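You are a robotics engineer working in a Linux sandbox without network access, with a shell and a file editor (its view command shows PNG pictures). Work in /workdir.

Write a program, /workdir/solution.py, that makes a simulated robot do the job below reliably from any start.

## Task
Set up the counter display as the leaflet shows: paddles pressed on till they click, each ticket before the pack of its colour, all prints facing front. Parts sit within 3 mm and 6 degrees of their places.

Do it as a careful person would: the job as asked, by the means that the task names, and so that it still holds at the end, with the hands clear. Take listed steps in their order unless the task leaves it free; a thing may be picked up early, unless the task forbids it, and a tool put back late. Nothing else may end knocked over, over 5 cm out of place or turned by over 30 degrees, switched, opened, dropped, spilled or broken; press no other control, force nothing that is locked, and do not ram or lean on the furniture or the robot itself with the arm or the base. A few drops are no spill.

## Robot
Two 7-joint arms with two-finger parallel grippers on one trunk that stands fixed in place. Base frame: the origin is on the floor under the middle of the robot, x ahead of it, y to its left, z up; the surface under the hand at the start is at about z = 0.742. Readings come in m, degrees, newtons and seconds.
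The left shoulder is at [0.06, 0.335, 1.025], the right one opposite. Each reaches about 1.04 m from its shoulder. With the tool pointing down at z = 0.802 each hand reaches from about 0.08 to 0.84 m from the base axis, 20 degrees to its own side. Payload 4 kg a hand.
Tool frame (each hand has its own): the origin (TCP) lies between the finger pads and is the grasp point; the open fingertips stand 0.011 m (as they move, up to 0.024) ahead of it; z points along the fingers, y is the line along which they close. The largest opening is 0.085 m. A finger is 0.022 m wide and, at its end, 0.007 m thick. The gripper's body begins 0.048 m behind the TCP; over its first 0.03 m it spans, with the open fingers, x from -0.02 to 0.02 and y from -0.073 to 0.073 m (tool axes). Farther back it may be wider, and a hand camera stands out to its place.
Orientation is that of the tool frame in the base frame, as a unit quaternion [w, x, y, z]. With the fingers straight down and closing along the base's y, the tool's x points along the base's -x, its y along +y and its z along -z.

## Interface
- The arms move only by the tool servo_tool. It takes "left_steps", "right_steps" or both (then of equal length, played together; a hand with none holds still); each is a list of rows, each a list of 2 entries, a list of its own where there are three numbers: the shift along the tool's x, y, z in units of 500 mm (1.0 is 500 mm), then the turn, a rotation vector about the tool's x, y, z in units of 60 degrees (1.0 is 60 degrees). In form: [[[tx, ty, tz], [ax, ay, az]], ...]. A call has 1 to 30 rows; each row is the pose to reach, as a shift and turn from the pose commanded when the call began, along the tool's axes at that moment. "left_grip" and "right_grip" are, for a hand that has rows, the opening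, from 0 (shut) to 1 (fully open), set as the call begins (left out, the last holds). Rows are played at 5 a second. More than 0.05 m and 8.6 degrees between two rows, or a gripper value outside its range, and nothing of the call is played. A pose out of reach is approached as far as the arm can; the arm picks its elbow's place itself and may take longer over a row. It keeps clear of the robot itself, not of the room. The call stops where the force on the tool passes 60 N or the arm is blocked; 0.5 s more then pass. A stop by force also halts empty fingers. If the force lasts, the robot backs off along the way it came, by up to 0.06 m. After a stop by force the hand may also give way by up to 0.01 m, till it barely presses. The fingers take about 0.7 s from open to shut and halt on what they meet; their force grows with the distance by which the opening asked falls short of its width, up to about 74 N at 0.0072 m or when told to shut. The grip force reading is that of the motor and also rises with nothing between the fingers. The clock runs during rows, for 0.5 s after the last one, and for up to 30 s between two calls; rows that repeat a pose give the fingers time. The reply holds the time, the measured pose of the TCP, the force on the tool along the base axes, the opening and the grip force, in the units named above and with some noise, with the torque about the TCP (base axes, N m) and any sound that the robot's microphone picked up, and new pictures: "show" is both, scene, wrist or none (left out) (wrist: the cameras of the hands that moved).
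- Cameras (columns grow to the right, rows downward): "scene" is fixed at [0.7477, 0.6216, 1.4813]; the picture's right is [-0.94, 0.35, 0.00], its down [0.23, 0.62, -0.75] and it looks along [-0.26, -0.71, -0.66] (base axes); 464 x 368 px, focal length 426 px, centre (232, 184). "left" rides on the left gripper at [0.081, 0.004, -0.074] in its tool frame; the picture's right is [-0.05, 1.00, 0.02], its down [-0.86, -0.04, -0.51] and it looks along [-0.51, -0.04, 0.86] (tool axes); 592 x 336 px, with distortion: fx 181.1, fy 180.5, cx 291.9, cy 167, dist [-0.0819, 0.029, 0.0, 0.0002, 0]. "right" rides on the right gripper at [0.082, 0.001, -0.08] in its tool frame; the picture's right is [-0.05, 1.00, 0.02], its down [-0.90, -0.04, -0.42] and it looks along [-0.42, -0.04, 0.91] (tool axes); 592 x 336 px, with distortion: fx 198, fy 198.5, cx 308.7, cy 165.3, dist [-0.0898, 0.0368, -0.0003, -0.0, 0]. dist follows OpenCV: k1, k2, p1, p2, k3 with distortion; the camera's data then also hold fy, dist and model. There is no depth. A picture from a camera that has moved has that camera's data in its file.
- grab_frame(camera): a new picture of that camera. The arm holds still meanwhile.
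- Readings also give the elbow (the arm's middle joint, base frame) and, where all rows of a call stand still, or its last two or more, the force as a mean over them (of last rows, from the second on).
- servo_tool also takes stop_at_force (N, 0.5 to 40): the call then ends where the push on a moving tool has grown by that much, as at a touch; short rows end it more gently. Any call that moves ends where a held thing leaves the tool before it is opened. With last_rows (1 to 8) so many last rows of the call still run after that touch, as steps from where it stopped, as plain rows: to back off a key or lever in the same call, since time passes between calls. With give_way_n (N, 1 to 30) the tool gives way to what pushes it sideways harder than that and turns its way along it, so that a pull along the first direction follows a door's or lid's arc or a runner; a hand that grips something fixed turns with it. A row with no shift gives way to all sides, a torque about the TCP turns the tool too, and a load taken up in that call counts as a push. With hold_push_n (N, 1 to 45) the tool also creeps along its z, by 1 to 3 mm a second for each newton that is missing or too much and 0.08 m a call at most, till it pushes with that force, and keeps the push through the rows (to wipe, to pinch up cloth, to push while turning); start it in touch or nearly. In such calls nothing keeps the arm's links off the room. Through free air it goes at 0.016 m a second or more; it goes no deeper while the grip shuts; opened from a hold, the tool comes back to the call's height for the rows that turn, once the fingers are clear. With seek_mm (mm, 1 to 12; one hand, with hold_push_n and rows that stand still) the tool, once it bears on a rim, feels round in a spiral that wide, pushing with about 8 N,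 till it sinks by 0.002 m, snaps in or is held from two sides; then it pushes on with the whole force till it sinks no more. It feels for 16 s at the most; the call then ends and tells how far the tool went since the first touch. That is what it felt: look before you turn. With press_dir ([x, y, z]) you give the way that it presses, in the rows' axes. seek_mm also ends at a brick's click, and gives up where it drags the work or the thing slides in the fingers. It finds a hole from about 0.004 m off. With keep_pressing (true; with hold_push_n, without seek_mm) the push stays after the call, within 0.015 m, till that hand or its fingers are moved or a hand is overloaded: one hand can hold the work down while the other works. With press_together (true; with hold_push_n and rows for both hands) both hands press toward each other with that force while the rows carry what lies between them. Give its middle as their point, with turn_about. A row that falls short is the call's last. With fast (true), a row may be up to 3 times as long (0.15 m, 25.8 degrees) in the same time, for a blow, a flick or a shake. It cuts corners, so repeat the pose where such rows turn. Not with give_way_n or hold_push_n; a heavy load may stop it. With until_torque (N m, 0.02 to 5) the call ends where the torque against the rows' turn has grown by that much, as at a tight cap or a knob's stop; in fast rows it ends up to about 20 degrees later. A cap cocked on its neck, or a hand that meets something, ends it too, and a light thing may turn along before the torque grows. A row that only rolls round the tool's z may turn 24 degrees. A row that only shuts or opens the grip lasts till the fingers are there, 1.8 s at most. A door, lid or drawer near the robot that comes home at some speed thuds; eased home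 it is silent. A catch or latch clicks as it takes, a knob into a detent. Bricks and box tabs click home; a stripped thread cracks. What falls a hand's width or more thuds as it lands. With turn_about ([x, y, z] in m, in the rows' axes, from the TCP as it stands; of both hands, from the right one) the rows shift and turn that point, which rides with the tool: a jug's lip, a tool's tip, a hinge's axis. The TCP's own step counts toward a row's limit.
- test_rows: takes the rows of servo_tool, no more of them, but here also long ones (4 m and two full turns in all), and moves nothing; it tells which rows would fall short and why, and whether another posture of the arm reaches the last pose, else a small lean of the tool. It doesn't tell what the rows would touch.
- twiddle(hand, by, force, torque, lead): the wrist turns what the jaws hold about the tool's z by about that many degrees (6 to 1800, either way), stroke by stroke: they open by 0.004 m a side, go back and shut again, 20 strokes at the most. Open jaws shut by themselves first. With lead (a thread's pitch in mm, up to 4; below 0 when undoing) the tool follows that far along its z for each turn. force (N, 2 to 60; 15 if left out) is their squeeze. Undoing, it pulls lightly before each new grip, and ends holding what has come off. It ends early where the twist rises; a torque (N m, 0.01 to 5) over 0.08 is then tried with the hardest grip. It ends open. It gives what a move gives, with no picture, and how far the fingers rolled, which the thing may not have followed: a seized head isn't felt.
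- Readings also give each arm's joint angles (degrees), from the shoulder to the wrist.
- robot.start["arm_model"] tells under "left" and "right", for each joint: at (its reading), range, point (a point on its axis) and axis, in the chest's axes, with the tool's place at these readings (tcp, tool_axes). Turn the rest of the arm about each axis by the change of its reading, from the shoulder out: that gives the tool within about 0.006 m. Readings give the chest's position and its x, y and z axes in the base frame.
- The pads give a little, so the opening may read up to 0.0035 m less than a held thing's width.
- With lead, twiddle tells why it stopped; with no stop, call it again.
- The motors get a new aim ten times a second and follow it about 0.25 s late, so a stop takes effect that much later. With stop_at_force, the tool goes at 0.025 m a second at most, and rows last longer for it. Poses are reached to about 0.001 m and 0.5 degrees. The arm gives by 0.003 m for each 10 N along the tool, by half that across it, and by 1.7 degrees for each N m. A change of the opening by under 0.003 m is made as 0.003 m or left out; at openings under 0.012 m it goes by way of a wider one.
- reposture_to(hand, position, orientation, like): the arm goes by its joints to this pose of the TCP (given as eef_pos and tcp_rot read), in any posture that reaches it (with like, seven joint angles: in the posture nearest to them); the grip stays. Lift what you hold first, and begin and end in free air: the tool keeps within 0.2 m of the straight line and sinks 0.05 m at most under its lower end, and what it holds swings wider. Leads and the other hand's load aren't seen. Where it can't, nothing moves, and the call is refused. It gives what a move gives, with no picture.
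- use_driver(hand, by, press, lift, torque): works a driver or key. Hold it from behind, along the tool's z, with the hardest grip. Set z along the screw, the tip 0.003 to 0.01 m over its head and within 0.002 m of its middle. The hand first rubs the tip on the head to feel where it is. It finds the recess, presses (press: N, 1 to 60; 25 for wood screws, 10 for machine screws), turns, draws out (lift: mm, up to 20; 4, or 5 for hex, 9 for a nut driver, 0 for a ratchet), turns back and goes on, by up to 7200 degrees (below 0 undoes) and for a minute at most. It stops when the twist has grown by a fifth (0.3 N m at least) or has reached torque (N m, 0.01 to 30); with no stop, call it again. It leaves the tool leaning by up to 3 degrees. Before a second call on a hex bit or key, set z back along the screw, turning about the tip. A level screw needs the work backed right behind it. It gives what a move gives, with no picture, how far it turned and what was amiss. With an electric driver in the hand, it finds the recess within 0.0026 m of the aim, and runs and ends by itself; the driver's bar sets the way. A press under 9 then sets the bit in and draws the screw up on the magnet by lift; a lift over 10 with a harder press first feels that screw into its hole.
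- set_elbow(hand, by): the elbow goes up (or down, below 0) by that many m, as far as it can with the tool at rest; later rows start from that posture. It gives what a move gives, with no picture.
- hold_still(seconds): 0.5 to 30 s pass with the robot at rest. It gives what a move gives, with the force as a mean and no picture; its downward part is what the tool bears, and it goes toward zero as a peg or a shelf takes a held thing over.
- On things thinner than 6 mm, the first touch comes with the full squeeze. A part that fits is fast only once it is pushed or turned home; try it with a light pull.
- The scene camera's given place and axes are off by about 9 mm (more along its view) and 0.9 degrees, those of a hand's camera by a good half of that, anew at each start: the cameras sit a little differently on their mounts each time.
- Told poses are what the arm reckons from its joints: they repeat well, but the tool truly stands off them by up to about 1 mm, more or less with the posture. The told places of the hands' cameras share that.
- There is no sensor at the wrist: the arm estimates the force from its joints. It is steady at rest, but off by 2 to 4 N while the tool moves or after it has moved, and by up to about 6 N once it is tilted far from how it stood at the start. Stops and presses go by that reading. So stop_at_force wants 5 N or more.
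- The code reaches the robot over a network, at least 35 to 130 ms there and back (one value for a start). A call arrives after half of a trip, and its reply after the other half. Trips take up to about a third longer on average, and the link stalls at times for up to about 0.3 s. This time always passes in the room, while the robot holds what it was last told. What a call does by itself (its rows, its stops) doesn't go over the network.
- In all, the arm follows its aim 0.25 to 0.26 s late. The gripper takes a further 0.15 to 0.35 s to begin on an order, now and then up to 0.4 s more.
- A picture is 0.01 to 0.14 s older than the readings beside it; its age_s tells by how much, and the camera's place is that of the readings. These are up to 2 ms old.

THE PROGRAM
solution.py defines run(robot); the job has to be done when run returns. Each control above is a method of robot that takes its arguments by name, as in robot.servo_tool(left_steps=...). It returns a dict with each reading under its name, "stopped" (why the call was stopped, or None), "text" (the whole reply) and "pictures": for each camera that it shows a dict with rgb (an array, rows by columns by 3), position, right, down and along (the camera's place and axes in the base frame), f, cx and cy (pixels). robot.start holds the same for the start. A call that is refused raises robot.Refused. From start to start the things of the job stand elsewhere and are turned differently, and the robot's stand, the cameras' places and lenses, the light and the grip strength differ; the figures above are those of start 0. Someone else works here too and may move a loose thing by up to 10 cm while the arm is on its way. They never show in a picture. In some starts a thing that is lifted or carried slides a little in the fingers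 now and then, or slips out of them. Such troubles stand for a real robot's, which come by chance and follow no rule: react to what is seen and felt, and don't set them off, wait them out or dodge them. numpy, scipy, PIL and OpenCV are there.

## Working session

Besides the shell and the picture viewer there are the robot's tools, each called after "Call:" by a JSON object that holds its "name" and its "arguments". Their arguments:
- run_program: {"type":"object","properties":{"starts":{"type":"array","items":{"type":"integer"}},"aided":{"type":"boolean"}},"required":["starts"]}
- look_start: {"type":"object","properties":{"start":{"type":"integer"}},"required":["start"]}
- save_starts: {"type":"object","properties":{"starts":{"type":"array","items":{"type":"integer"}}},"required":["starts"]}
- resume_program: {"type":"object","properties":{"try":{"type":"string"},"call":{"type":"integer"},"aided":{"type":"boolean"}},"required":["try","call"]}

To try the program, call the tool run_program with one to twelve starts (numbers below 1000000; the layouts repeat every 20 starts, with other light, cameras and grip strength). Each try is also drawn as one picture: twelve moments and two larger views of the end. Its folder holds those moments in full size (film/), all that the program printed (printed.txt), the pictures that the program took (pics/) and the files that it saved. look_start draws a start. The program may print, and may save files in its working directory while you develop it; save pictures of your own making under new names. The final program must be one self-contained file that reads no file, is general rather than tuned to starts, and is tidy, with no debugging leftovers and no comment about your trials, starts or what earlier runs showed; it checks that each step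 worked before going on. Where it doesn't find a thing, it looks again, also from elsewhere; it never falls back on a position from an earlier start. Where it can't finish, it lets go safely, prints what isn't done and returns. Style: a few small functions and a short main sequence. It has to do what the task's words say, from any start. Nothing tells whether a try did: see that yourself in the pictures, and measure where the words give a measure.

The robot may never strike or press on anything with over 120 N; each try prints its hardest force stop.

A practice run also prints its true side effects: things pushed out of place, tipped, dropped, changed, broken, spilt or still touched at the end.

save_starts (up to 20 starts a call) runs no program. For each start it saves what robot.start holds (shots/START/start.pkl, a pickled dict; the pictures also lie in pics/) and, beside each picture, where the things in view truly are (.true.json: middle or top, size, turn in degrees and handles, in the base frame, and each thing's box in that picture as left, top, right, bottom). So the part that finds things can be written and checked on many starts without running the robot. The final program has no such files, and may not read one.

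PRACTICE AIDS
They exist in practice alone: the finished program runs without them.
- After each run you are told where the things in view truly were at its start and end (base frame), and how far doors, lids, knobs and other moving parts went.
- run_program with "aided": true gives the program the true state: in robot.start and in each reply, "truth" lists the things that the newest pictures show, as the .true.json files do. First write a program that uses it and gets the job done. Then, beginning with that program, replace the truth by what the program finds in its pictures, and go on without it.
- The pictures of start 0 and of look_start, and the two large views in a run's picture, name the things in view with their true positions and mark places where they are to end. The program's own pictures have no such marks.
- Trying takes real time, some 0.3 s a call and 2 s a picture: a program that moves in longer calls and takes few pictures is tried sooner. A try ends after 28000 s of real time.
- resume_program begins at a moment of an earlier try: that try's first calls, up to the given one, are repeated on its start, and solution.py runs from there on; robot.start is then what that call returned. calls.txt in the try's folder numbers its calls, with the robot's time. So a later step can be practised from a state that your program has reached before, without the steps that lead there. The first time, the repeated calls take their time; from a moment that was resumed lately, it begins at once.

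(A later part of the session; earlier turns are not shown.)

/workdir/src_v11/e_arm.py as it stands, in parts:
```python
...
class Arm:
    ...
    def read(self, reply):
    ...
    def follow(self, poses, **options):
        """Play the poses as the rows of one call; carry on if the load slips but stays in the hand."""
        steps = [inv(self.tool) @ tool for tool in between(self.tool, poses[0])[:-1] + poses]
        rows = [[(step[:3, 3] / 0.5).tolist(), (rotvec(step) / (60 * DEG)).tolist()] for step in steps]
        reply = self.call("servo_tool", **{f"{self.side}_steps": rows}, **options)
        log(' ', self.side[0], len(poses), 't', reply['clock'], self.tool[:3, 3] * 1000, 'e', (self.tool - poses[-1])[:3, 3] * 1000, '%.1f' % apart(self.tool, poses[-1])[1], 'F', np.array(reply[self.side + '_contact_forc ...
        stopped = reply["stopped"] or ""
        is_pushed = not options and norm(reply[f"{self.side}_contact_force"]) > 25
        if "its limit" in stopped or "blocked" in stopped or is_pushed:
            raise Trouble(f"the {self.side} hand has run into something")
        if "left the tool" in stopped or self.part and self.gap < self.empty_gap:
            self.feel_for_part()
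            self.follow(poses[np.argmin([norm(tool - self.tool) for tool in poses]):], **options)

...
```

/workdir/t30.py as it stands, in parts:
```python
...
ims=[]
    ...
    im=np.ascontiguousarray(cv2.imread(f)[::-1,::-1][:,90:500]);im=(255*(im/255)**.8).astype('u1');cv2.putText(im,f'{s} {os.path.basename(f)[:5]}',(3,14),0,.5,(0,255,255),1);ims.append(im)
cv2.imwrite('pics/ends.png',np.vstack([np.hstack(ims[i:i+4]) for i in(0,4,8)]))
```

Call:
{"name": "run_program", "arguments": {"starts": [172,173,174,175,176,177,178,179,184,185,187,188]}}

```text
start 172: the program ran to its end; ended at 1119 s after 618 calls; force stops 0; side effects: none; picture: runs/030_start172/film.png
truly, at the start (base frame, m): divider middle [0.463, 0.45, 0.774], turned -83.0 degrees; divider middle [0.477, 0.412, 0.774], turned 104.0 degrees; divider middle [0.488, 0.369, 0.774], turned -85.0 degrees; divider middle [0.486, 0.333, 0.774], turned -80.0 degrees; cell pack middle [0.594, -0.257, 0.786], turned 157.0 degrees; orange ticket middle [0.534, -0.15, 0.768], turned 79.0 degrees; tea light pack middle [0.595, -0.176, 0.785], turned -119.0 degrees; green ticket middle [0.499, -0.326, 0.768], turned 92.0 degrees; night bulb pack middle [0.619, -0.343, 0.788], turned 32.0 degrees; blue ticket middle [0.505, -0.258, 0.768], turned 91.0 degrees; front fence middle [0.626, 0.387, 0.764], turned 98.0 degrees; header sign middle [0.716, -0.252, 0.825], turned -94.0 degrees; paddle middle [0.444, 0.258, 0.771], turned 116.0 degrees; paddle middle [0.498, 0.302, 0.771], turned 112.0 degrees; paddle middle [0.574, 0.285, 0.771], turned -151.0 degrees; divider board middle [0.531, 0.374, 0.748], turned -82.0 degrees
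truly, at the end (base frame, m): divider middle [0.578, -0.042, 0.778], turned -96.0 degrees; divider middle [0.584, 0.019, 0.778], turned -96.0 degrees; divider middle [0.592, 0.11, 0.778], turned -95.0 degrees; divider middle [0.599, 0.171, 0.778], turned -96.0 degrees; cell pack middle [0.556, 0.145, 0.79], turned -95.0 degrees; orange ticket middle [0.504, 0.15, 0.772], turned -96.0 degrees; tea light pack middle [0.558, 0.068, 0.788], turned -96.0 degrees; green ticket middle [0.497, 0.074, 0.772], turned -96.0 degrees; night bulb pack middle [0.555, -0.008, 0.792], turned -95.0 degrees; blue ticket middle [0.489, -0.002, 0.772], turned -96.0 degrees; front fence middle [0.521, 0.071, 0.768], turned -96.0 degrees; header sign middle [0.667, 0.057, 0.828], turned -95.0 degrees; paddle middle [0.582, 0.142, 0.775], turned -96.0 degrees; paddle middle [0.593, 0.064, 0.775], turned -96.0 degrees; paddle middle [0.594, -0.013, 0.775], turned -96.0 degrees; divider board middle [0.531, 0.374, 0.748], turned -82.0 degrees
Setback: the divider is not in the hand
The display is set up.

start 173: the program ran to its end; ended at 1277 s after 687 calls; force stops 0; side effects: none; picture: runs/030_start173/film.png
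truly, at the start (base frame, m): divider middle [0.459, 0.352, 0.78], turned 111.0 degrees; divider middle [0.487, 0.306, 0.78], turned 114.0 degrees; divider middle [0.505, 0.263, 0.78], turned 109.0 degrees; divider middle [0.501, 0.241, 0.78], turned 111.0 degrees; cell pack middle [0.655, -0.318, 0.792], turned 86.0 degrees; orange ticket middle [0.585, -0.4, 0.774], turned 73.0 degrees; tea light pack middle [0.666, -0.236, 0.79], turned -107.0 degrees; green ticket middle [0.564, -0.244, 0.774], turned 98.0 degrees; night bulb pack middle [0.662, -0.413, 0.794], turned 51.0 degrees; blue ticket middle [0.591, -0.313, 0.774], turned 98.0 degrees; front fence middle [0.627, 0.309, 0.771], turned 111.0 degrees; header sign middle [0.772, -0.324, 0.83], turned -92.0 degrees; paddle middle [0.472, 0.173, 0.777], turned 102.0 degrees; paddle middle [0.537, 0.171, 0.777], turned -87.0 degrees; paddle middle [0.569, 0.212, 0.777], turned 92.0 degrees; divider board middle [0.539, 0.276, 0.755], turned -69.0 degrees
truly, at the end (base frame, m): divider middle [0.636, -0.113, 0.784], turned -77.0 degrees; divider middle [0.622, -0.054, 0.784], turned -76.0 degrees; divider middle [0.602, 0.034, 0.784], turned -76.0 degrees; divider middle [0.587, 0.093, 0.784], turned -77.0 degrees; cell pack middle [0.555, 0.056, 0.796], turned -78.0 degrees; orange ticket middle [0.506, 0.043, 0.778], turned -77.0 degrees; tea light pack middle [0.582, -0.017, 0.794], turned -77.0 degrees; green ticket middle [0.523, -0.03, 0.778], turned -77.0 degrees; night bulb pack middle [0.604, -0.089, 0.798], turned -76.0 degrees; blue ticket middle [0.54, -0.104, 0.778], turned -77.0 degrees; front fence middle [0.546, -0.025, 0.774], turned -77.0 degrees; header sign middle [0.688, 0.008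, 0.834], turned -77.0 degrees; paddle middle [0.642, -0.081, 0.781], turned -76.0 degrees; paddle middle [0.581, 0.061, 0.781], turned -77.0 degrees; paddle middle [0.617, -0.009, 0.781], turned -77.0 degrees
Setback: the divider is not in the hand
The display is set up.

start 174: the program ran to its end; ended at 1308 s after 696 calls; force stops 0; side effects: none; picture: runs/030_start174/film.png
truly, at the start (base frame, m): divider middle [0.481, 0.176, 0.782], turned 81.0 degrees; divider middle [0.481, 0.096, 0.782], turned 65.0 degrees; divider middle [0.469, 0.065, 0.782], turned 80.0 degrees; divider middle [0.452, 0.041, 0.782], turned 77.0 degrees; cell pack middle [0.447, -0.531, 0.795], turned -97.0 degrees; orange ticket middle [0.33, -0.613, 0.777], turned -94.0 degrees; tea light pack middle [0.41, -0.444, 0.793], turned 23.0 degrees; green ticket middle [0.34, -0.459, 0.777], turned 86.0 degrees; night bulb pack middle [0.404, -0.638, 0.796], turned -90.0 degrees; blue ticket middle [0.357, -0.517, 0.777], turned 90.0 degrees; front fence middle [0.597, 0.028, 0.773], turned 77.0 degrees; header sign middle [0.535, -0.549, 0.834], turned -94.0 degrees; paddle middle [0.368, -0.006, 0.77], turned 169.0 degrees; paddle middle [0.46, -0.022, 0.779], turned -37.0 degrees; paddle middle [0.519, -0.037, 0.779], turned 147.0 degrees; divider board middle [0.503, 0.05, 0.756], turned -103.0 degrees
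truly, at the end (base frame, m): divider middle [0.449, -0.345, 0.786], turned -104.0 degrees; divider middle [0.464, -0.285, 0.786], turned -104.0 degrees; divider middle [0.485, -0.195, 0.786], turned -104.0 degrees; divider middle [0.5, -0.135, 0.786], turned -104.0 degrees; cell pack middle [0.454, -0.155, 0.799], turned -104.0 degrees; orange ticket middle [0.403, -0.143, 0.78], turned -104.0 degrees; tea light pack middle [0.445, -0.233, 0.797], turned -104.0 degrees; green ticket middle [0.385, -0.218, 0.78], turned -104.0 degrees; night bulb pack middle [0.431, -0.308, 0.8], turned -103.0 degrees; blue ticket middle [0.366, -0.293, 0.78], turned -104.0 degrees; front fence middle [0.409, -0.224, 0.777], turned -104.0 degrees; header sign middle [0.552, -0.259, 0.837], turned -104.0 degrees; paddle middle [0.469, -0.318, 0.783], turned -104.0 degrees; paddle middle [0.48, -0.162, 0.783], turned -104.0 degrees; paddle middle [0.48, -0.241, 0.783], turned -104.0 degrees; goods board middle [0.436, -0.543, 0.765], turned -94.0 degrees
Setback: the paddle is not in the hand
The display is set up.

start 175: the program ran to its end; ended at 1175 s after 646 calls; force stops 0; side effects: none; picture: runs/030_start175/film.png
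truly, at the start (base frame, m): divider middle [0.519, 0.277, 0.765], turned 116.0 degrees; divider middle [0.534, 0.238, 0.765], turned 110.0 degrees; divider middle [0.543, 0.214, 0.765], turned 112.0 degrees; divider middle [0.557, 0.161, 0.765], turned 107.0 degrees; cell pack middle [0.66, -0.392, 0.777], turned 180.0 degrees; orange ticket middle [0.589, -0.515, 0.759], turned 114.0 degrees; tea light pack middle [0.64, -0.332, 0.775], turned -22.0 degrees; green ticket middle [0.545, -0.394, 0.759], turned 109.0 degrees; night bulb pack middle [0.684, -0.508, 0.779], turned -15.0 degrees; blue ticket middle [0.563, -0.451, 0.759], turned 101.0 degrees; front fence middle [0.685, 0.248, 0.755], turned 112.0 degrees; header sign middle [0.763, -0.363, 0.816], turned -66.0 degrees; paddle middle [0.523, 0.1, 0.762], turned -153.0 degrees; paddle middle [0.574, 0.111, 0.762], turned -149.0 degrees; paddle middle [0.65, 0.138, 0.752], turned 95.0 degrees; goods board middle [0.672, -0.403, 0.747], turned -66.0 degrees
truly, at the end (base frame, m): divider middle [0.643, -0.133, 0.769], turned -63.0 degrees; divider middle [0.599, -0.051, 0.769], turned -63.0 degrees; divider middle [0.571, 0.004, 0.769], turned -62.0 degrees; divider middle [0.671, -0.187, 0.769], turned -62.0 degrees; cell pack middle [0.549, -0.042, 0.781], turned -63.0 degrees; orange ticket middle [0.503, -0.067, 0.763], turned -62.0 degrees; tea light pack middle [0.594, -0.105, 0.779], turned -63.0 degrees; green ticket middle [0.539, -0.135, 0.763], turned -63.0 degrees; night bulb pack middle [0.633, -0.172, 0.783], turned -62.0 degrees; blue ticket middle [0.574, -0.203, 0.763], turned -63.0 degrees; front fence middle [0.56, -0.123, 0.759], turned -63.0 degrees; header sign middle [0.692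, -0.055, 0.82], turned -62.0 degrees; paddle middle [0.573, -0.03, 0.766], turned -62.0 degrees; paddle middle [0.626, -0.089, 0.766], turned -62.0 degrees; paddle middle [0.668, -0.154, 0.766], turned -62.0 degrees; goods board middle [0.672, -0.403, 0.747], turned -66.0 degrees
Setback: the fingers did not get hold of the paddle
The display is set up.

start 176: the program ran to its end; ended at 1231 s after 667 calls; force stops 0; side effects: none; picture: runs/030_start176/film.png
truly, at the start (base frame, m): divider middle [0.374, 0.374, 0.781], turned 103.0 degrees; divider middle [0.379, 0.321, 0.781], turned 104.0 degrees; divider middle [0.381, 0.294, 0.781], turned 101.0 degrees; divider middle [0.398, 0.241, 0.781], turned 104.0 degrees; cell pack middle [0.582, -0.3, 0.794], turned -15.0 degrees; orange ticket middle [0.52, -0.401, 0.775], turned 83.0 degrees; tea light pack middle [0.561, -0.219, 0.792], turned -3.0 degrees; green ticket middle [0.467, -0.249, 0.775], turned 98.0 degrees; night bulb pack middle [0.609, -0.414, 0.796], turned -48.0 degrees; blue ticket middle [0.51, -0.336, 0.775], turned 103.0 degrees; front fence middle [0.517, 0.296, 0.771], turned 103.0 degrees; header sign middle [0.695, -0.304, 0.833], turned -82.0 degrees; paddle middle [0.376, 0.148, 0.778], turned 107.0 degrees; paddle middle [0.438, 0.183, 0.778], turned 102.0 degrees; paddle middle [0.474, 0.21, 0.769], turned -176.0 degrees; display base middle [0.509, -0.013, 0.766], turned -74.0 degrees
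truly, at the end (base frame, m): divider middle [0.527, -0.057, 0.785], turned -73.0 degrees; divider middle [0.501, 0.033, 0.785], turned -73.0 degrees; divider middle [0.482, 0.093, 0.785], turned -74.0 degrees; divider middle [0.545, -0.117, 0.785], turned -74.0 degrees; cell pack middle [0.453, 0.052, 0.798], turned -74.0 degrees; orange ticket middle [0.401, 0.036, 0.779], turned -73.0 degrees; tea light pack middle [0.485, -0.021, 0.796], turned -73.0 degrees; green ticket middle [0.423, -0.039, 0.779], turned -74.0 degrees; night bulb pack middle [0.51, -0.095, 0.799], turned -73.0 degrees; blue ticket middle [0.445, -0.115, 0.779], turned -74.0 degrees; front fence middle [0.447, -0.032, 0.775], turned -74.0 degrees; header sign middle [0.592, 0.011, 0.837], turned -74.0 degrees; paddle middle [0.478, 0.059, 0.782], turned -74.0 degrees; paddle middle [0.549, -0.084, 0.782], turned -74.0 degrees; paddle middle [0.519, -0.011, 0.782], turned -74.0 degrees
Setback: the orange ticket is not in the hand
The display is set up.

start 177: the program ran to its end; ended at 1200 s after 631 calls; force stops 0; side effects: none; picture: runs/030_start177/film.png
truly, at the start (base frame, m): divider middle [0.492, 0.411, 0.784], turned 92.0 degrees; divider middle [0.494, 0.384, 0.784], turned 88.0 degrees; divider middle [0.49, 0.359, 0.784], turned 83.0 degrees; divider middle [0.492, 0.304, 0.784], turned 88.0 degrees; cell pack middle [0.569, -0.307, 0.796], turned 172.0 degrees; orange ticket middle [0.468, -0.298, 0.778], turned -81.0 degrees; tea light pack middle [0.568, -0.219, 0.794], turned 180.0 degrees; green ticket middle [0.483, -0.357, 0.778], turned 80.0 degrees; night bulb pack middle [0.575, -0.367, 0.798], turned -62.0 degrees; blue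 ticket middle [0.468, -0.236, 0.778], turned -67.0 degrees; front fence middle [0.636, 0.32, 0.774], turned 88.0 degrees; header sign middle [0.687, -0.268, 0.834], turned -83.0 degrees; paddle middle [0.46, 0.235, 0.771], turned 177.0 degrees; paddle middle [0.504, 0.259, 0.781], turned 65.0 degrees; paddle middle [0.569, 0.266, 0.781], turned -103.0 degrees; divider board middle [0.54, 0.323, 0.758], turned -92.0 degrees
truly, at the end (base frame, m): divider middle [0.581, -0.033, 0.788], turned -81.0 degrees; divider middle [0.567, 0.058, 0.788], turned -81.0 degrees; divider middle [0.557, 0.118, 0.788], turned -81.0 degrees; divider middle [0.591, -0.093, 0.788], turned -81.0 degrees; cell pack middle [0.522, 0.082, 0.8], turned -80.0 degrees; orange ticket middle [0.471, 0.074, 0.782], turned -81.0 degrees; tea light pack middle [0.543, 0.008, 0.798], turned -80.0 degrees; green ticket middle [0.483, -0.002, 0.782], turned -81.0 degrees; night bulb pack middle [0.56, -0.067, 0.801], turned -79.0 degrees; blue ticket middle [0.495, -0.078, 0.782], turned -81.0 degrees; front fence middle [0.507, 0.002, 0.778], turned -81.0 degrees; header sign middle [0.652, 0.025, 0.838], turned -81.0 degrees; paddle middle [0.599, -0.061, 0.785], turned -81.0 degrees; paddle middle [0.579, 0.013, 0.785], turned -81.0 degrees; paddle middle [0.548, 0.086, 0.785], turned -81.0 degrees; divider board middle [0.54, 0.323, 0.758], turned -92.0 degrees
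The display is set up.

start 178: the program ran to its end; ended at 1524 s after 831 calls; force stops 0; side effects: display paddle1 on the floor; picture: runs/030_start178/film.png
truly, at the start (base frame, m): divider middle [0.528, 0.289, 0.77], turned 80.0 degrees; divider middle [0.523, 0.26, 0.77], turned 78.0 degrees; divider middle [0.507, 0.24, 0.77], turned 84.0 degrees; divider middle [0.507, 0.18, 0.77], turned 78.0 degrees; cell pack middle [0.396, -0.407, 0.783], turned 83.0 degrees; orange ticket middle [0.316, -0.421, 0.765], turned -88.0 degrees; tea light pack middle [0.437, -0.309, 0.781], turned 141.0 degrees; green ticket middle [0.334, -0.474, 0.765], turned 76.0 degrees; night bulb pack middle [0.421, -0.481, 0.785], turned 133.0 degrees; blue ticket middle [0.319, -0.319, 0.765], turned -85.0 degrees; front fence middle [0.654, 0.171, 0.761], turned 78.0 degrees; header sign middle [0.531, -0.412, 0.822], turned -93.0 degrees; paddle middle [0.452, 0.142, 0.768], turned 88.0 degrees; paddle middle [0.499, 0.122, 0.768], turned 85.0 degrees; paddle middle [0.586, 0.109, 0.758], turned -144.0 degrees; divider board middle [0.558, 0.19, 0.744], turned -102.0 degrees
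truly, at the end (base frame, m): divider middle [0.506, -0.143, 0.774], turned -98.0 degrees; divider middle [0.529, 0.011, 0.774], turned -98.0 degrees; divider middle [0.52, -0.051, 0.774], turned -98.0 degrees; divider middle [0.497, -0.205, 0.774], turned -98.0 degrees; cell pack middle [0.396, -0.407, 0.783], turned 83.0 degrees; orange ticket middle [0.316, -0.421, 0.765], turned -88.0 degrees; tea light pack middle [0.437, -0.309, 0.781], turned 141.0 degrees; green ticket middle [0.334, -0.474, 0.765], turned 76.0 degrees; night bulb pack middle [0.421, -0.481, 0.785], turned 133.0 degrees; blue ticket middle [0.319, -0.319, 0.765], turned -85.0 degrees; front fence middle [0.654, 0.171, 0.761], turned 78.0 degrees; header sign middle [0.531, -0.412, 0.822], turned -93.0 degrees; paddle middle [0.261, 0.247, 0.01], turned -167.0 degrees; paddle middle [0.518, -0.098, 0.772], turned -99.0 degrees; paddle middle [0.515, -0.176, 0.772], turned -98.0 degrees; goods board middle [0.428, -0.406, 0.753], turned -93.0 degrees
Setback: the paddle is not in the hand
Setback: the paddle was not found
Setback: the paddle was not found
Setback: the paddle was not found
Setback: the paddle was not found
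Setback: the paddle was not found
Not done: paddle, fence, orange pack, green pack, blue pack, orange ticket, green ticket, blue ticket, sign

start 179: the program ran to its end; ended at 1207 s after 670 calls; force stops 0; side effects: none; picture: runs/030_start179/film.png
truly, at the start (base frame, m): divider middle [0.534, 0.18, 0.778], turned 78.0 degrees; divider middle [0.527, 0.142, 0.778], turned 78.0 degrees; divider middle [0.519, 0.104, 0.778], turned 78.0 degrees; divider middle [0.511, 0.081, 0.778], turned 84.0 degrees; cell pack middle [0.417, -0.525, 0.79], turned -107.0 degrees; orange ticket middle [0.364, -0.406, 0.772], turned -112.0 degrees; tea light pack middle [0.448, -0.434, 0.788], turned 145.0 degrees; green ticket middle [0.345, -0.482, 0.772], turned -125.0 degrees; night bulb pack middle [0.362, -0.579, 0.791], turned -37.0 degrees; blue ticket middle [0.293, -0.521, 0.772], turned 68.0 degrees; front fence middle [0.651, 0.057, 0.769], turned 78.0 degrees; header sign middle [0.509, -0.577, 0.827], turned -123.0 degrees; paddle middle [0.447, 0.022, 0.775], turned 98.0 degrees; paddle middle [0.503, -0.008, 0.775], turned 120.0 degrees; paddle middle [0.577, 0.009, 0.775], turned 147.0 degrees; goods board middle [0.425, -0.523, 0.761], turned -123.0 degrees
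truly, at the end (base frame, m): divider middle [0.475, -0.268, 0.781], turned -118.0 degrees; divider middle [0.447, -0.32, 0.781], turned -118.0 degrees; divider middle [0.546, -0.138, 0.781], turned -118.0 degrees; divider middle [0.517, -0.19, 0.781], turned -118.0 degrees; cell pack middle [0.497, -0.146, 0.794], turned -119.0 degrees; orange ticket middle [0.453, -0.121, 0.776], turned -118.0 degrees; tea light pack middle [0.471, -0.215, 0.792], turned -119.0 degrees; green ticket middle [0.418, -0.187, 0.776], turned -118.0 degrees; night bulb pack middle [0.439, -0.283, 0.795], turned -117.0 degrees; blue ticket middle [0.382, -0.252, 0.776], turned -118.0 degrees; front fence middle [0.438, -0.198, 0.772], turned -118.0 degrees; header sign middle [0.563, -0.265, 0.831], turned -118.0 degrees; paddle middle [0.501, -0.232, 0.779], turned -118.0 degrees; paddle middle [0.472, -0.3, 0.779], turned -118.0 degrees; goods board middle [0.425, -0.523, 0.761], turned -123.0 degrees; teal t-shirt middle [0.78, -0.768, 0.772], its own corners (two of the hem, then the upper outer ends) [[0.837, -0.8, 0.746], [0.829, -0.709, 0.746], [0.806, -0.675, 0.745], [0.804, -0.858, 0.745]], the middle of its top edge [0.688, -0.725, 0.746], 20% lying open
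Setback: the divider is not in the hand
Setback: the divider is not in the hand
The display is set up.

start 184: the program ran to its end; ended at 1409 s after 743 calls; force stops 0; side effects: none; picture: runs/030_start184/film.png
truly, at the start (base frame, m): divider middle [0.492, 0.452, 0.768], turned 96.0 degrees; divider middle [0.488, 0.386, 0.768], turned 95.0 degrees; divider middle [0.517, 0.344, 0.768], turned 95.0 degrees; divider middle [0.502, 0.318, 0.768], turned 95.0 degrees; cell pack middle [0.672, -0.265, 0.781], turned -106.0 degrees; orange ticket middle [0.546, -0.217, 0.762], turned 95.0 degrees; tea light pack middle [0.633, -0.197, 0.779], turned -168.0 degrees; green ticket middle [0.551, -0.288, 0.762], turned 85.0 degrees; night bulb pack middle [0.672, -0.337, 0.783], turned 19.0 degrees; blue ticket middle [0.586, -0.348, 0.762], turned 87.0 degrees; front fence middle [0.66, 0.339, 0.759], turned 93.0 degrees; header sign middle [0.772, -0.252, 0.82], turned -84.0 degrees; paddle middle [0.458, 0.234, 0.765], turned -106.0 degrees; paddle middle [0.539, 0.242, 0.765], turned -154.0 degrees; paddle middle [0.598, 0.23, 0.756], turned -85.0 degrees; divider board middle [0.549, 0.343, 0.742], turned -85.0 degrees
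truly, at the end (base frame, m): divider middle [0.644, -0.064, 0.772], turned -77.0 degrees; divider middle [0.629, -0.003, 0.772], turned -77.0 degrees; divider middle [0.608, 0.088, 0.772], turned -77.0 degrees; divider middle [0.594, 0.149, 0.772], turned -77.0 degrees; cell pack middle [0.561, 0.109, 0.785], turned -77.0 degrees; orange ticket middle [0.509, 0.098, 0.766], turned -77.0 degrees; tea light pack middle [0.589, 0.036, 0.783], turned -77.0 degrees; green ticket middle [0.526, 0.021, 0.766], turned -77.0 degrees; night bulb pack middle [0.611, -0.04, 0.786], turned -76.0 degrees; blue ticket middle [0.545, -0.055, 0.766], turned -77.0 degrees; front fence middle [0.551, 0.027, 0.762], turned 103.0 degrees; header sign middle [0.697, 0.061, 0.824], turned -77.0 degrees; paddle middle [0.587, 0.116, 0.769], turned -77.0 degrees; paddle middle [0.624, 0.044, 0.769], turned -77.0 degrees; paddle middle [0.649, -0.03, 0.769], turned -77.0 degrees; divider board middle [0.549, 0.343, 0.742], turned -85.0 degrees
Setback: the paddle is not where it was
Setback: the paddle is not in the hand
Setback: the green ticket is not in the hand
The display is set up.

start 185: the program ran to its end; ended at 1132 s after 624 calls; force stops 0; side effects: none; picture: runs/030_start185/film.png
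truly, at the start (base frame, m): divider middle [0.5, 0.331, 0.766], turned 88.0 degrees; divider middle [0.499, 0.291, 0.766], turned 88.0 degrees; divider middle [0.499, 0.261, 0.766], turned 88.0 degrees; divider middle [0.504, 0.19, 0.766], turned 79.0 degrees; cell pack middle [0.436, -0.402, 0.778], turned 70.0 degrees; orange ticket middle [0.326, -0.471, 0.76], turned 94.0 degrees; tea light pack middle [0.463, -0.316, 0.776], turned -75.0 degrees; green ticket middle [0.359, -0.296, 0.76], turned 81.0 degrees; night bulb pack middle [0.411, -0.482, 0.779], turned 87.0 degrees; blue ticket middle [0.351, -0.356, 0.76], turned 83.0 degrees; front fence middle [0.639, 0.226, 0.756], turned 88.0 degrees; header sign middle [0.553, -0.41, 0.816], turned -101.0 degrees; paddle middle [0.456, 0.162, 0.763], turned -82.0 degrees; paddle middle [0.524, 0.134, 0.763], turned -92.0 degrees; paddle middle [0.581, 0.144, 0.763], turned 41.0 degrees; divider board middle [0.544, 0.229, 0.74], turned -92.0 degrees
truly, at the end (base frame, m): divider middle [0.48, -0.097, 0.769], turned -152.0 degrees; divider middle [0.614, -0.025, 0.769], turned -152.0 degrees; divider middle [0.561, -0.054, 0.769], turned -152.0 degrees; divider middle [0.427, -0.126, 0.769], turned -152.0 degrees; cell pack middle [0.569, -0.004, 0.782], turned -151.0 degrees; orange ticket middle [0.544, 0.041, 0.764], turned -151.0 degrees; tea light pack middle [0.506, -0.048, 0.78], turned -152.0 degrees; green ticket middle [0.476, 0.005, 0.764], turned -152.0 degrees; night bulb pack middle [0.442, -0.088, 0.783], turned -152.0 degrees; blue ticket middle [0.41, -0.031, 0.764], turned -152.0 degrees; front fence middle [0.488, -0.017, 0.76], turned -152.0 degrees; header sign middle [0.558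, -0.144, 0.82], turned -152.0 degrees; paddle middle [0.523, -0.08, 0.767], turned -152.0 degrees; paddle middle [0.581, -0.027, 0.767], turned -152.0 degrees; paddle middle [0.459, -0.123, 0.767], turned -152.0 degrees; goods board middle [0.457, -0.392, 0.748], turned -101.0 degrees
Setback: the paddle is not where it was
The display is set up.

start 187: the program ran to its end; ended at 1212 s after 665 calls; force stops 0; side effects: none; picture: runs/030_start187/film.png
truly, at the start (base frame, m): divider middle [0.59, 0.391, 0.778], turned 99.0 degrees; divider middle [0.607, 0.337, 0.778], turned 102.0 degrees; divider middle [0.624, 0.285, 0.778], turned 100.0 degrees; divider middle [0.637, 0.239, 0.778], turned 111.0 degrees; cell pack middle [0.719, -0.347, 0.79], turned 145.0 degrees; orange ticket middle [0.631, -0.282, 0.773], turned 95.0 degrees; tea light pack middle [0.704, -0.274, 0.788], turned -36.0 degrees; green ticket middle [0.653, -0.342, 0.773], turned 105.0 degrees; night bulb pack middle [0.746, -0.441, 0.792], turned -148.0 degrees; blue ticket middle [0.669, -0.446, 0.773], turned 110.0 degrees; front fence middle [0.755, 0.308, 0.769], turned 102.0 degrees; header sign middle [0.826, -0.322, 0.827], turned -77.0 degrees; paddle middle [0.597, 0.183, 0.766], turned 85.0 degrees; paddle middle [0.647, 0.156, 0.766], turned -89.0 degrees; paddle middle [0.687, 0.222, 0.775], turned -165.0 degrees; divider board middle [0.664, 0.289, 0.753], turned -78.0 degrees
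truly, at the end (base frame, m): divider middle [0.697, -0.051, 0.782], turned -67.0 degrees; divider middle [0.639, 0.086, 0.782], turned -67.0 degrees; divider middle [0.721, -0.105, 0.782], turned -67.0 degrees; divider middle [0.663, 0.032, 0.782], turned -67.0 degrees; cell pack middle [0.616, 0.043, 0.794], turned -67.0 degrees; orange ticket middle [0.569, 0.024, 0.776], turned -66.0 degrees; tea light pack middle [0.653, -0.021, 0.792], turned -67.0 degrees; green ticket middle [0.598, -0.044, 0.776], turned -68.0 degrees; night bulb pack middle [0.686, -0.088, 0.795], turned -68.0 degrees; blue ticket middle [0.627, -0.112, 0.776], turned -67.0 degrees; front fence middle [0.62, -0.035, 0.773], turned -67.0 degrees; header sign middle [0.75, 0.02, 0.831], turned -67.0 degrees; paddle middle [0.72, -0.073, 0.779], turned -67.0 degrees; paddle middle [0.685, -0.007, 0.779], turned -67.0 degrees; paddle middle [0.639, 0.054, 0.779], turned -67.0 degrees
The display is set up.

start 188: the program ran to its end; ended at 1154 s after 632 calls; force stops 0; side effects: none; picture: runs/030_start188/film.png
truly, at the start (base frame, m): divider middle [0.5, 0.199, 0.785], turned 88.0 degrees; divider middle [0.499, 0.157, 0.785], turned 88.0 degrees; divider middle [0.505, 0.101, 0.785], turned 92.0 degrees; divider middle [0.496, 0.073, 0.785], turned 88.0 degrees; cell pack middle [0.498, -0.533, 0.798], turned 146.0 degrees; orange ticket middle [0.39, -0.448, 0.779], turned -84.0 degrees; tea light pack middle [0.476, -0.454, 0.796], turned -7.0 degrees; green ticket middle [0.399, -0.607, 0.779], turned 98.0 degrees; night bulb pack middle [0.527, -0.603, 0.8], turned -148.0 degrees; blue ticket middle [0.398, -0.505, 0.779], turned 96.0 degrees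; front fence middle [0.647, 0.089, 0.775], turned 88.0 degrees; header sign middle [0.615, -0.51, 0.838], turned -84.0 degrees; paddle middle [0.445, 0.031, 0.782], turned 90.0 degrees; paddle middle [0.502, 0.024, 0.782], turned 85.0 degrees; paddle middle [0.579, 0.014, 0.782], turned 87.0 degrees; divider board middle [0.547, 0.093, 0.758], turned -92.0 degrees
truly, at the end (base frame, m): divider middle [0.538, -0.261, 0.789], turned -85.0 degrees; divider middle [0.544, -0.325, 0.789], turned -85.0 degrees; divider middle [0.529, -0.167, 0.789], turned -85.0 degrees; divider middle [0.523, -0.103, 0.789], turned -85.0 degrees; cell pack middle [0.485, -0.138, 0.802], turned -85.0 degrees; orange ticket middle [0.43, -0.143, 0.783], turned -85.0 degrees; tea light pack middle [0.502, -0.217, 0.8], turned -84.0 degrees; green ticket middle [0.438, -0.223, 0.783], turned -85.0 degrees; night bulb pack middle [0.514, -0.297, 0.804], turned -85.0 degrees; blue ticket middle [0.445, -0.302, 0.783], turned -85.0 degrees; front fence middle [0.463, -0.22, 0.779], turned -85.0 degrees; header sign middle [0.616, -0.206, 0.842], turned -85.0 degrees; goods board middle [0.513, -0.52, 0.767], turned -84.0 degrees
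The display is set up.
```

```bash
cd /workdir; python - <<'E'
s=open('t30.py').read();i=s.index('T={');j=s.index('S=seats')
T='''T={172:"599 171;592 110;584 19;578 -42|556 145;558 68;555 -8|504 150;497 74;489 -2|521 71|667 57|582 142;593 64;594 -13",
173:"587 93;602 34;622 -54;636 -113|555 56;582 -17;604 -89|506 43;523 -30;540 -104|546 -25|688 8|581 61;617 -9;642 -81",
174:"500 -135;485 -195;464 -285;449 -345|454 -155;445 -233;431 -308|403 -143;385 -218;366 -293|409 -224|552 -259|480 -162;480 -241;469 -318",
175:"571 4;599 -51;643 -133;671 -187|549 -42;594 -105;633 -172|503 -67;539 -135;574 -203|560 -123|692 -55|573 -30;626 -89;668 -154",
176:"482 93;501 33;527 -57;545 -117|453 52;485 -21;510 -95|401 36;423 -39;445 -115|447 -32|592 11|478 59;519 -11;549 -84",
177:"557 118;567 58;581 -33;591 -93|522 82;543 8;560 -67|471 74;483 -2;495 -78|507 2|652 25|548 86;579 13;599 -61",
179:"546 -138;517 -190;475 -268;447 -320|497 -146;471 -215;439 -283|453 -121;418 -187;382 -252|438 -198|563 -265|",
184:"594 149;608 88;629 -3;644 -64|561 109;589 36;611 -40|509 98;526 21;545 -55|551 27|697 61|587 116;624 44;649 -30",
185:"614 -25;561 -54;480 -97;427 -126|569 -4;506 -48;442 -88|544 41;476 5;410 -31|488 -17|558 -144|581 -27;523 -80;459 -123",
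187:"639 86;663 32;697 -51;721 -105|616 43;653 -21;686 -88|569 24;598 -44;627 -112|620 -35|750 20|639 54;685 -7;720 -73",
188:"523 -103;529 -167;538 -261;544 -325|485 -138;502 -217;514 -297|430 -143;438 -223;445 -302|463 -220|616 -206|"}
'''
s=(s[:i]+T+s[j:]).replace('025_','030_').replace("cv2.imwrite('pics/ends.png',np.vstack([np.hstack(ims[i:i+4]) for i in(0,4,8)]))","ims.append(0*ims[0]);cv2.imwrite('pics/ends.png',cv2.resize(np.vstack([np.hstack(ims[i:i+4]) for i in(0,4,8)]),None,fx=.8,fy=.8,interpolation=cv2.INTER_AREA))")
open('t33.py','w').write(s)
E
python t33.py | grep scale; grep -B14 -A3 hold_still runs/030_start178/calls.txt | sed 's/ s / /;s/servo_tool/s/' | tr '\n' ';'; python - <<'E'
import glob,os,json,numpy as np
calls=[l.split() for l in open('/workdir/runs/030_start178/calls.txt')];h=[int(c[0]) for c in calls if c[-1]=='hold_still'][0];g=[int(c[0]) for c in calls if c[-1]=='grab_frame']
fs=sorted(glob.glob('/workdir/runs/030_start178/pics/*.png'),key=lambda p:int(os.path.basename(p).split('_')[0]))[-len(g):]
k=sum(c<h for c in g);print()
import cv2;ims=[]
for c,f in list(zip(g,fs))[k-5:k+1]:
    print(c,os.path.basename(f),np.round(json.load(open(f[:-3]+'json'))['position'],3));ims.append(cv2.resize(cv2.imread(f)[::-1,::-1],None,fx=.8,fy=.8,interpolation=cv2.INTER_AREA))
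cv2.imwrite('/workdir/pics/m.png',np.vstack([np.hstack(ims[:3]),np.hstack(ims[3:])]))
E
```

```text
172 scale 0.955 div 0.8 pack 1.0 tick 0.6 fence 0.3 sign 0.5 pad 0.5
173 scale 0.946 div 0.7 pack 1.6 tick 0.6 fence 0.8 sign 0.4 pad 0.7
174 scale 0.963 div 0.7 pack 0.7 tick 0.5 fence 0.2 sign 0.2 pad 0.5
175 scale 0.963 div 0.7 pack 0.9 tick 0.4 fence 0.8 sign 0.8 pad 0.4
176 scale 0.981 div 0.7 pack 1.1 tick 0.6 fence 0.4 sign 0.8 pad 0.3
177 scale 0.957 div 0.3 pack 1.1 tick 0.5 fence 0.4 sign 0.2 pad 0.4
179 scale 0.926 div 0.5 pack 1.2 tick 0.7 fence 0.7 sign 0.5
184 scale 0.978 div 0.5 pack 1.1 tick 0.7 fence 0.4 sign 0.1 pad 0.5
185 scale 0.951 div 0.5 pack 1.2 tick 0.7 fence 0.6 sign 0.7 pad 0.5
187 scale 0.926 div 0.9 pack 0.9 tick 0.5 fence 0.2 sign 0.6 pad 0.6
188 scale 0.996 div 0.8 pack 1.5 tick 0.5 fence 0.6 sign 1.0
327 594.1 s;328 595.1 s;329 596.9 s;330 598.6 s;331 603.5 s;332 604.7 s;333 605.9 s;334 606.0 grab_frame;335 607.1 s;336 609.4 s;337 610.8 s;338 612.4 s;339 613.9 s;340 615.4 s;341 617.5 hold_still;342 619.5 s;343 624.0 s;344 625.0 s;
309 350_left.png [ 0.514 -0.018  0.872]
310 351_right.png [ 0.257 -0.018  0.885]
313 354_left.png [ 0.515 -0.018  0.925]
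314 355_right.png [ 0.257 -0.018  0.885]
334 376_right.png [0.468 0.226 0.926]
349 392_left.png [0.311 0.097 1.033]
```

View /workdir/pics/ends.png

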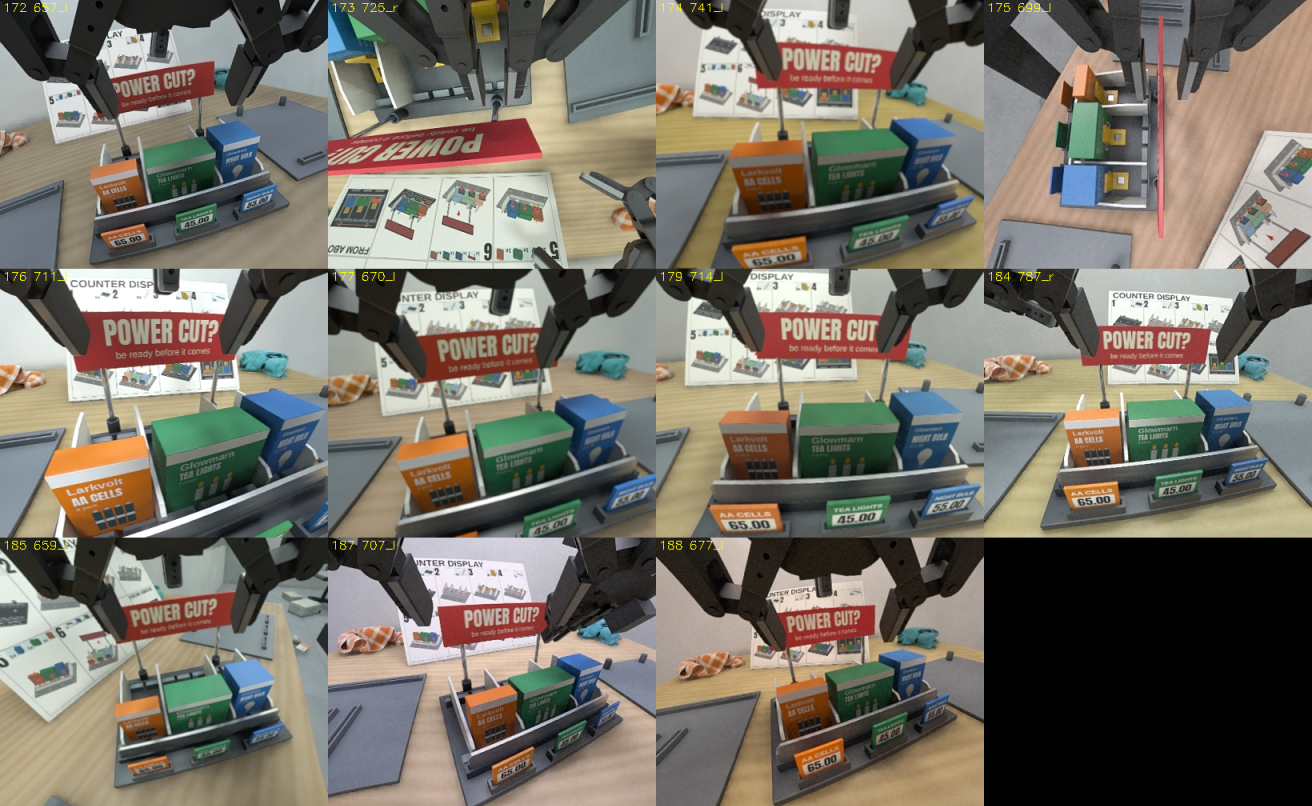

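View /workdir/pics/m.png

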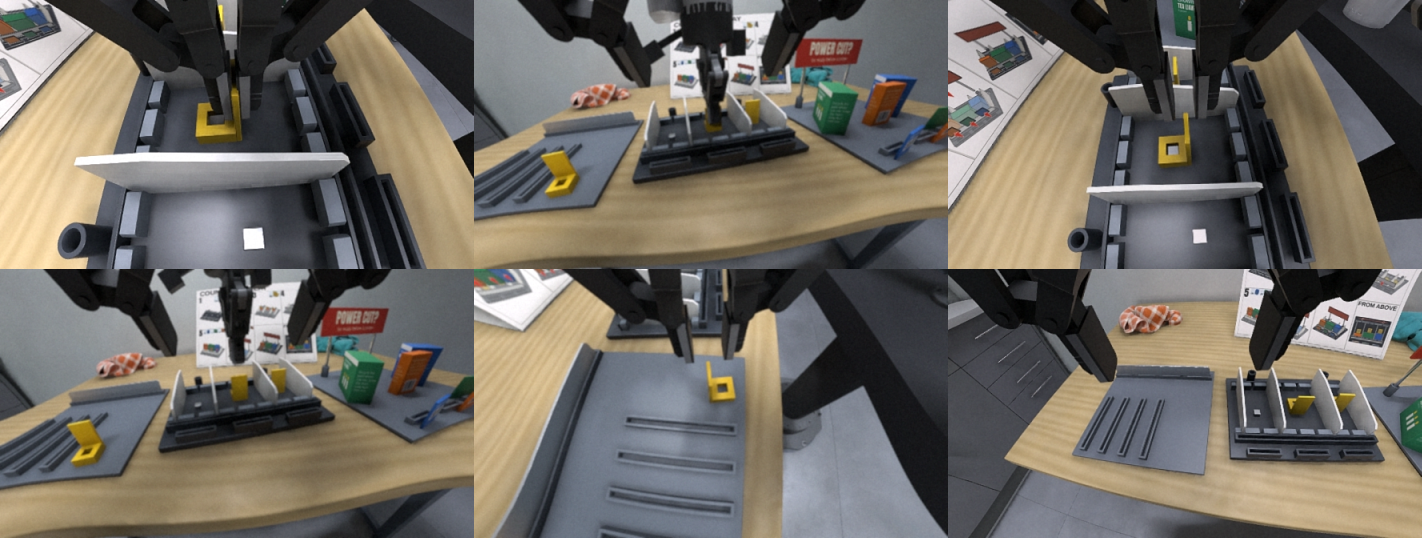

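```bash
cd /workdir && md5sum solution.py final_v11.py && python -m py_compile solution.py && echo compiled && wc -l solution.py && grep -nE "truth|open\(|imwrite|imread|pickle|DEV|\.save\(" solution.py | head
```

```text
92b86de244190fa3b9133388fbc842f0  solution.py
92b86de244190fa3b9133388fbc842f0  final_v11.py
compiled
1983 solution.py
```

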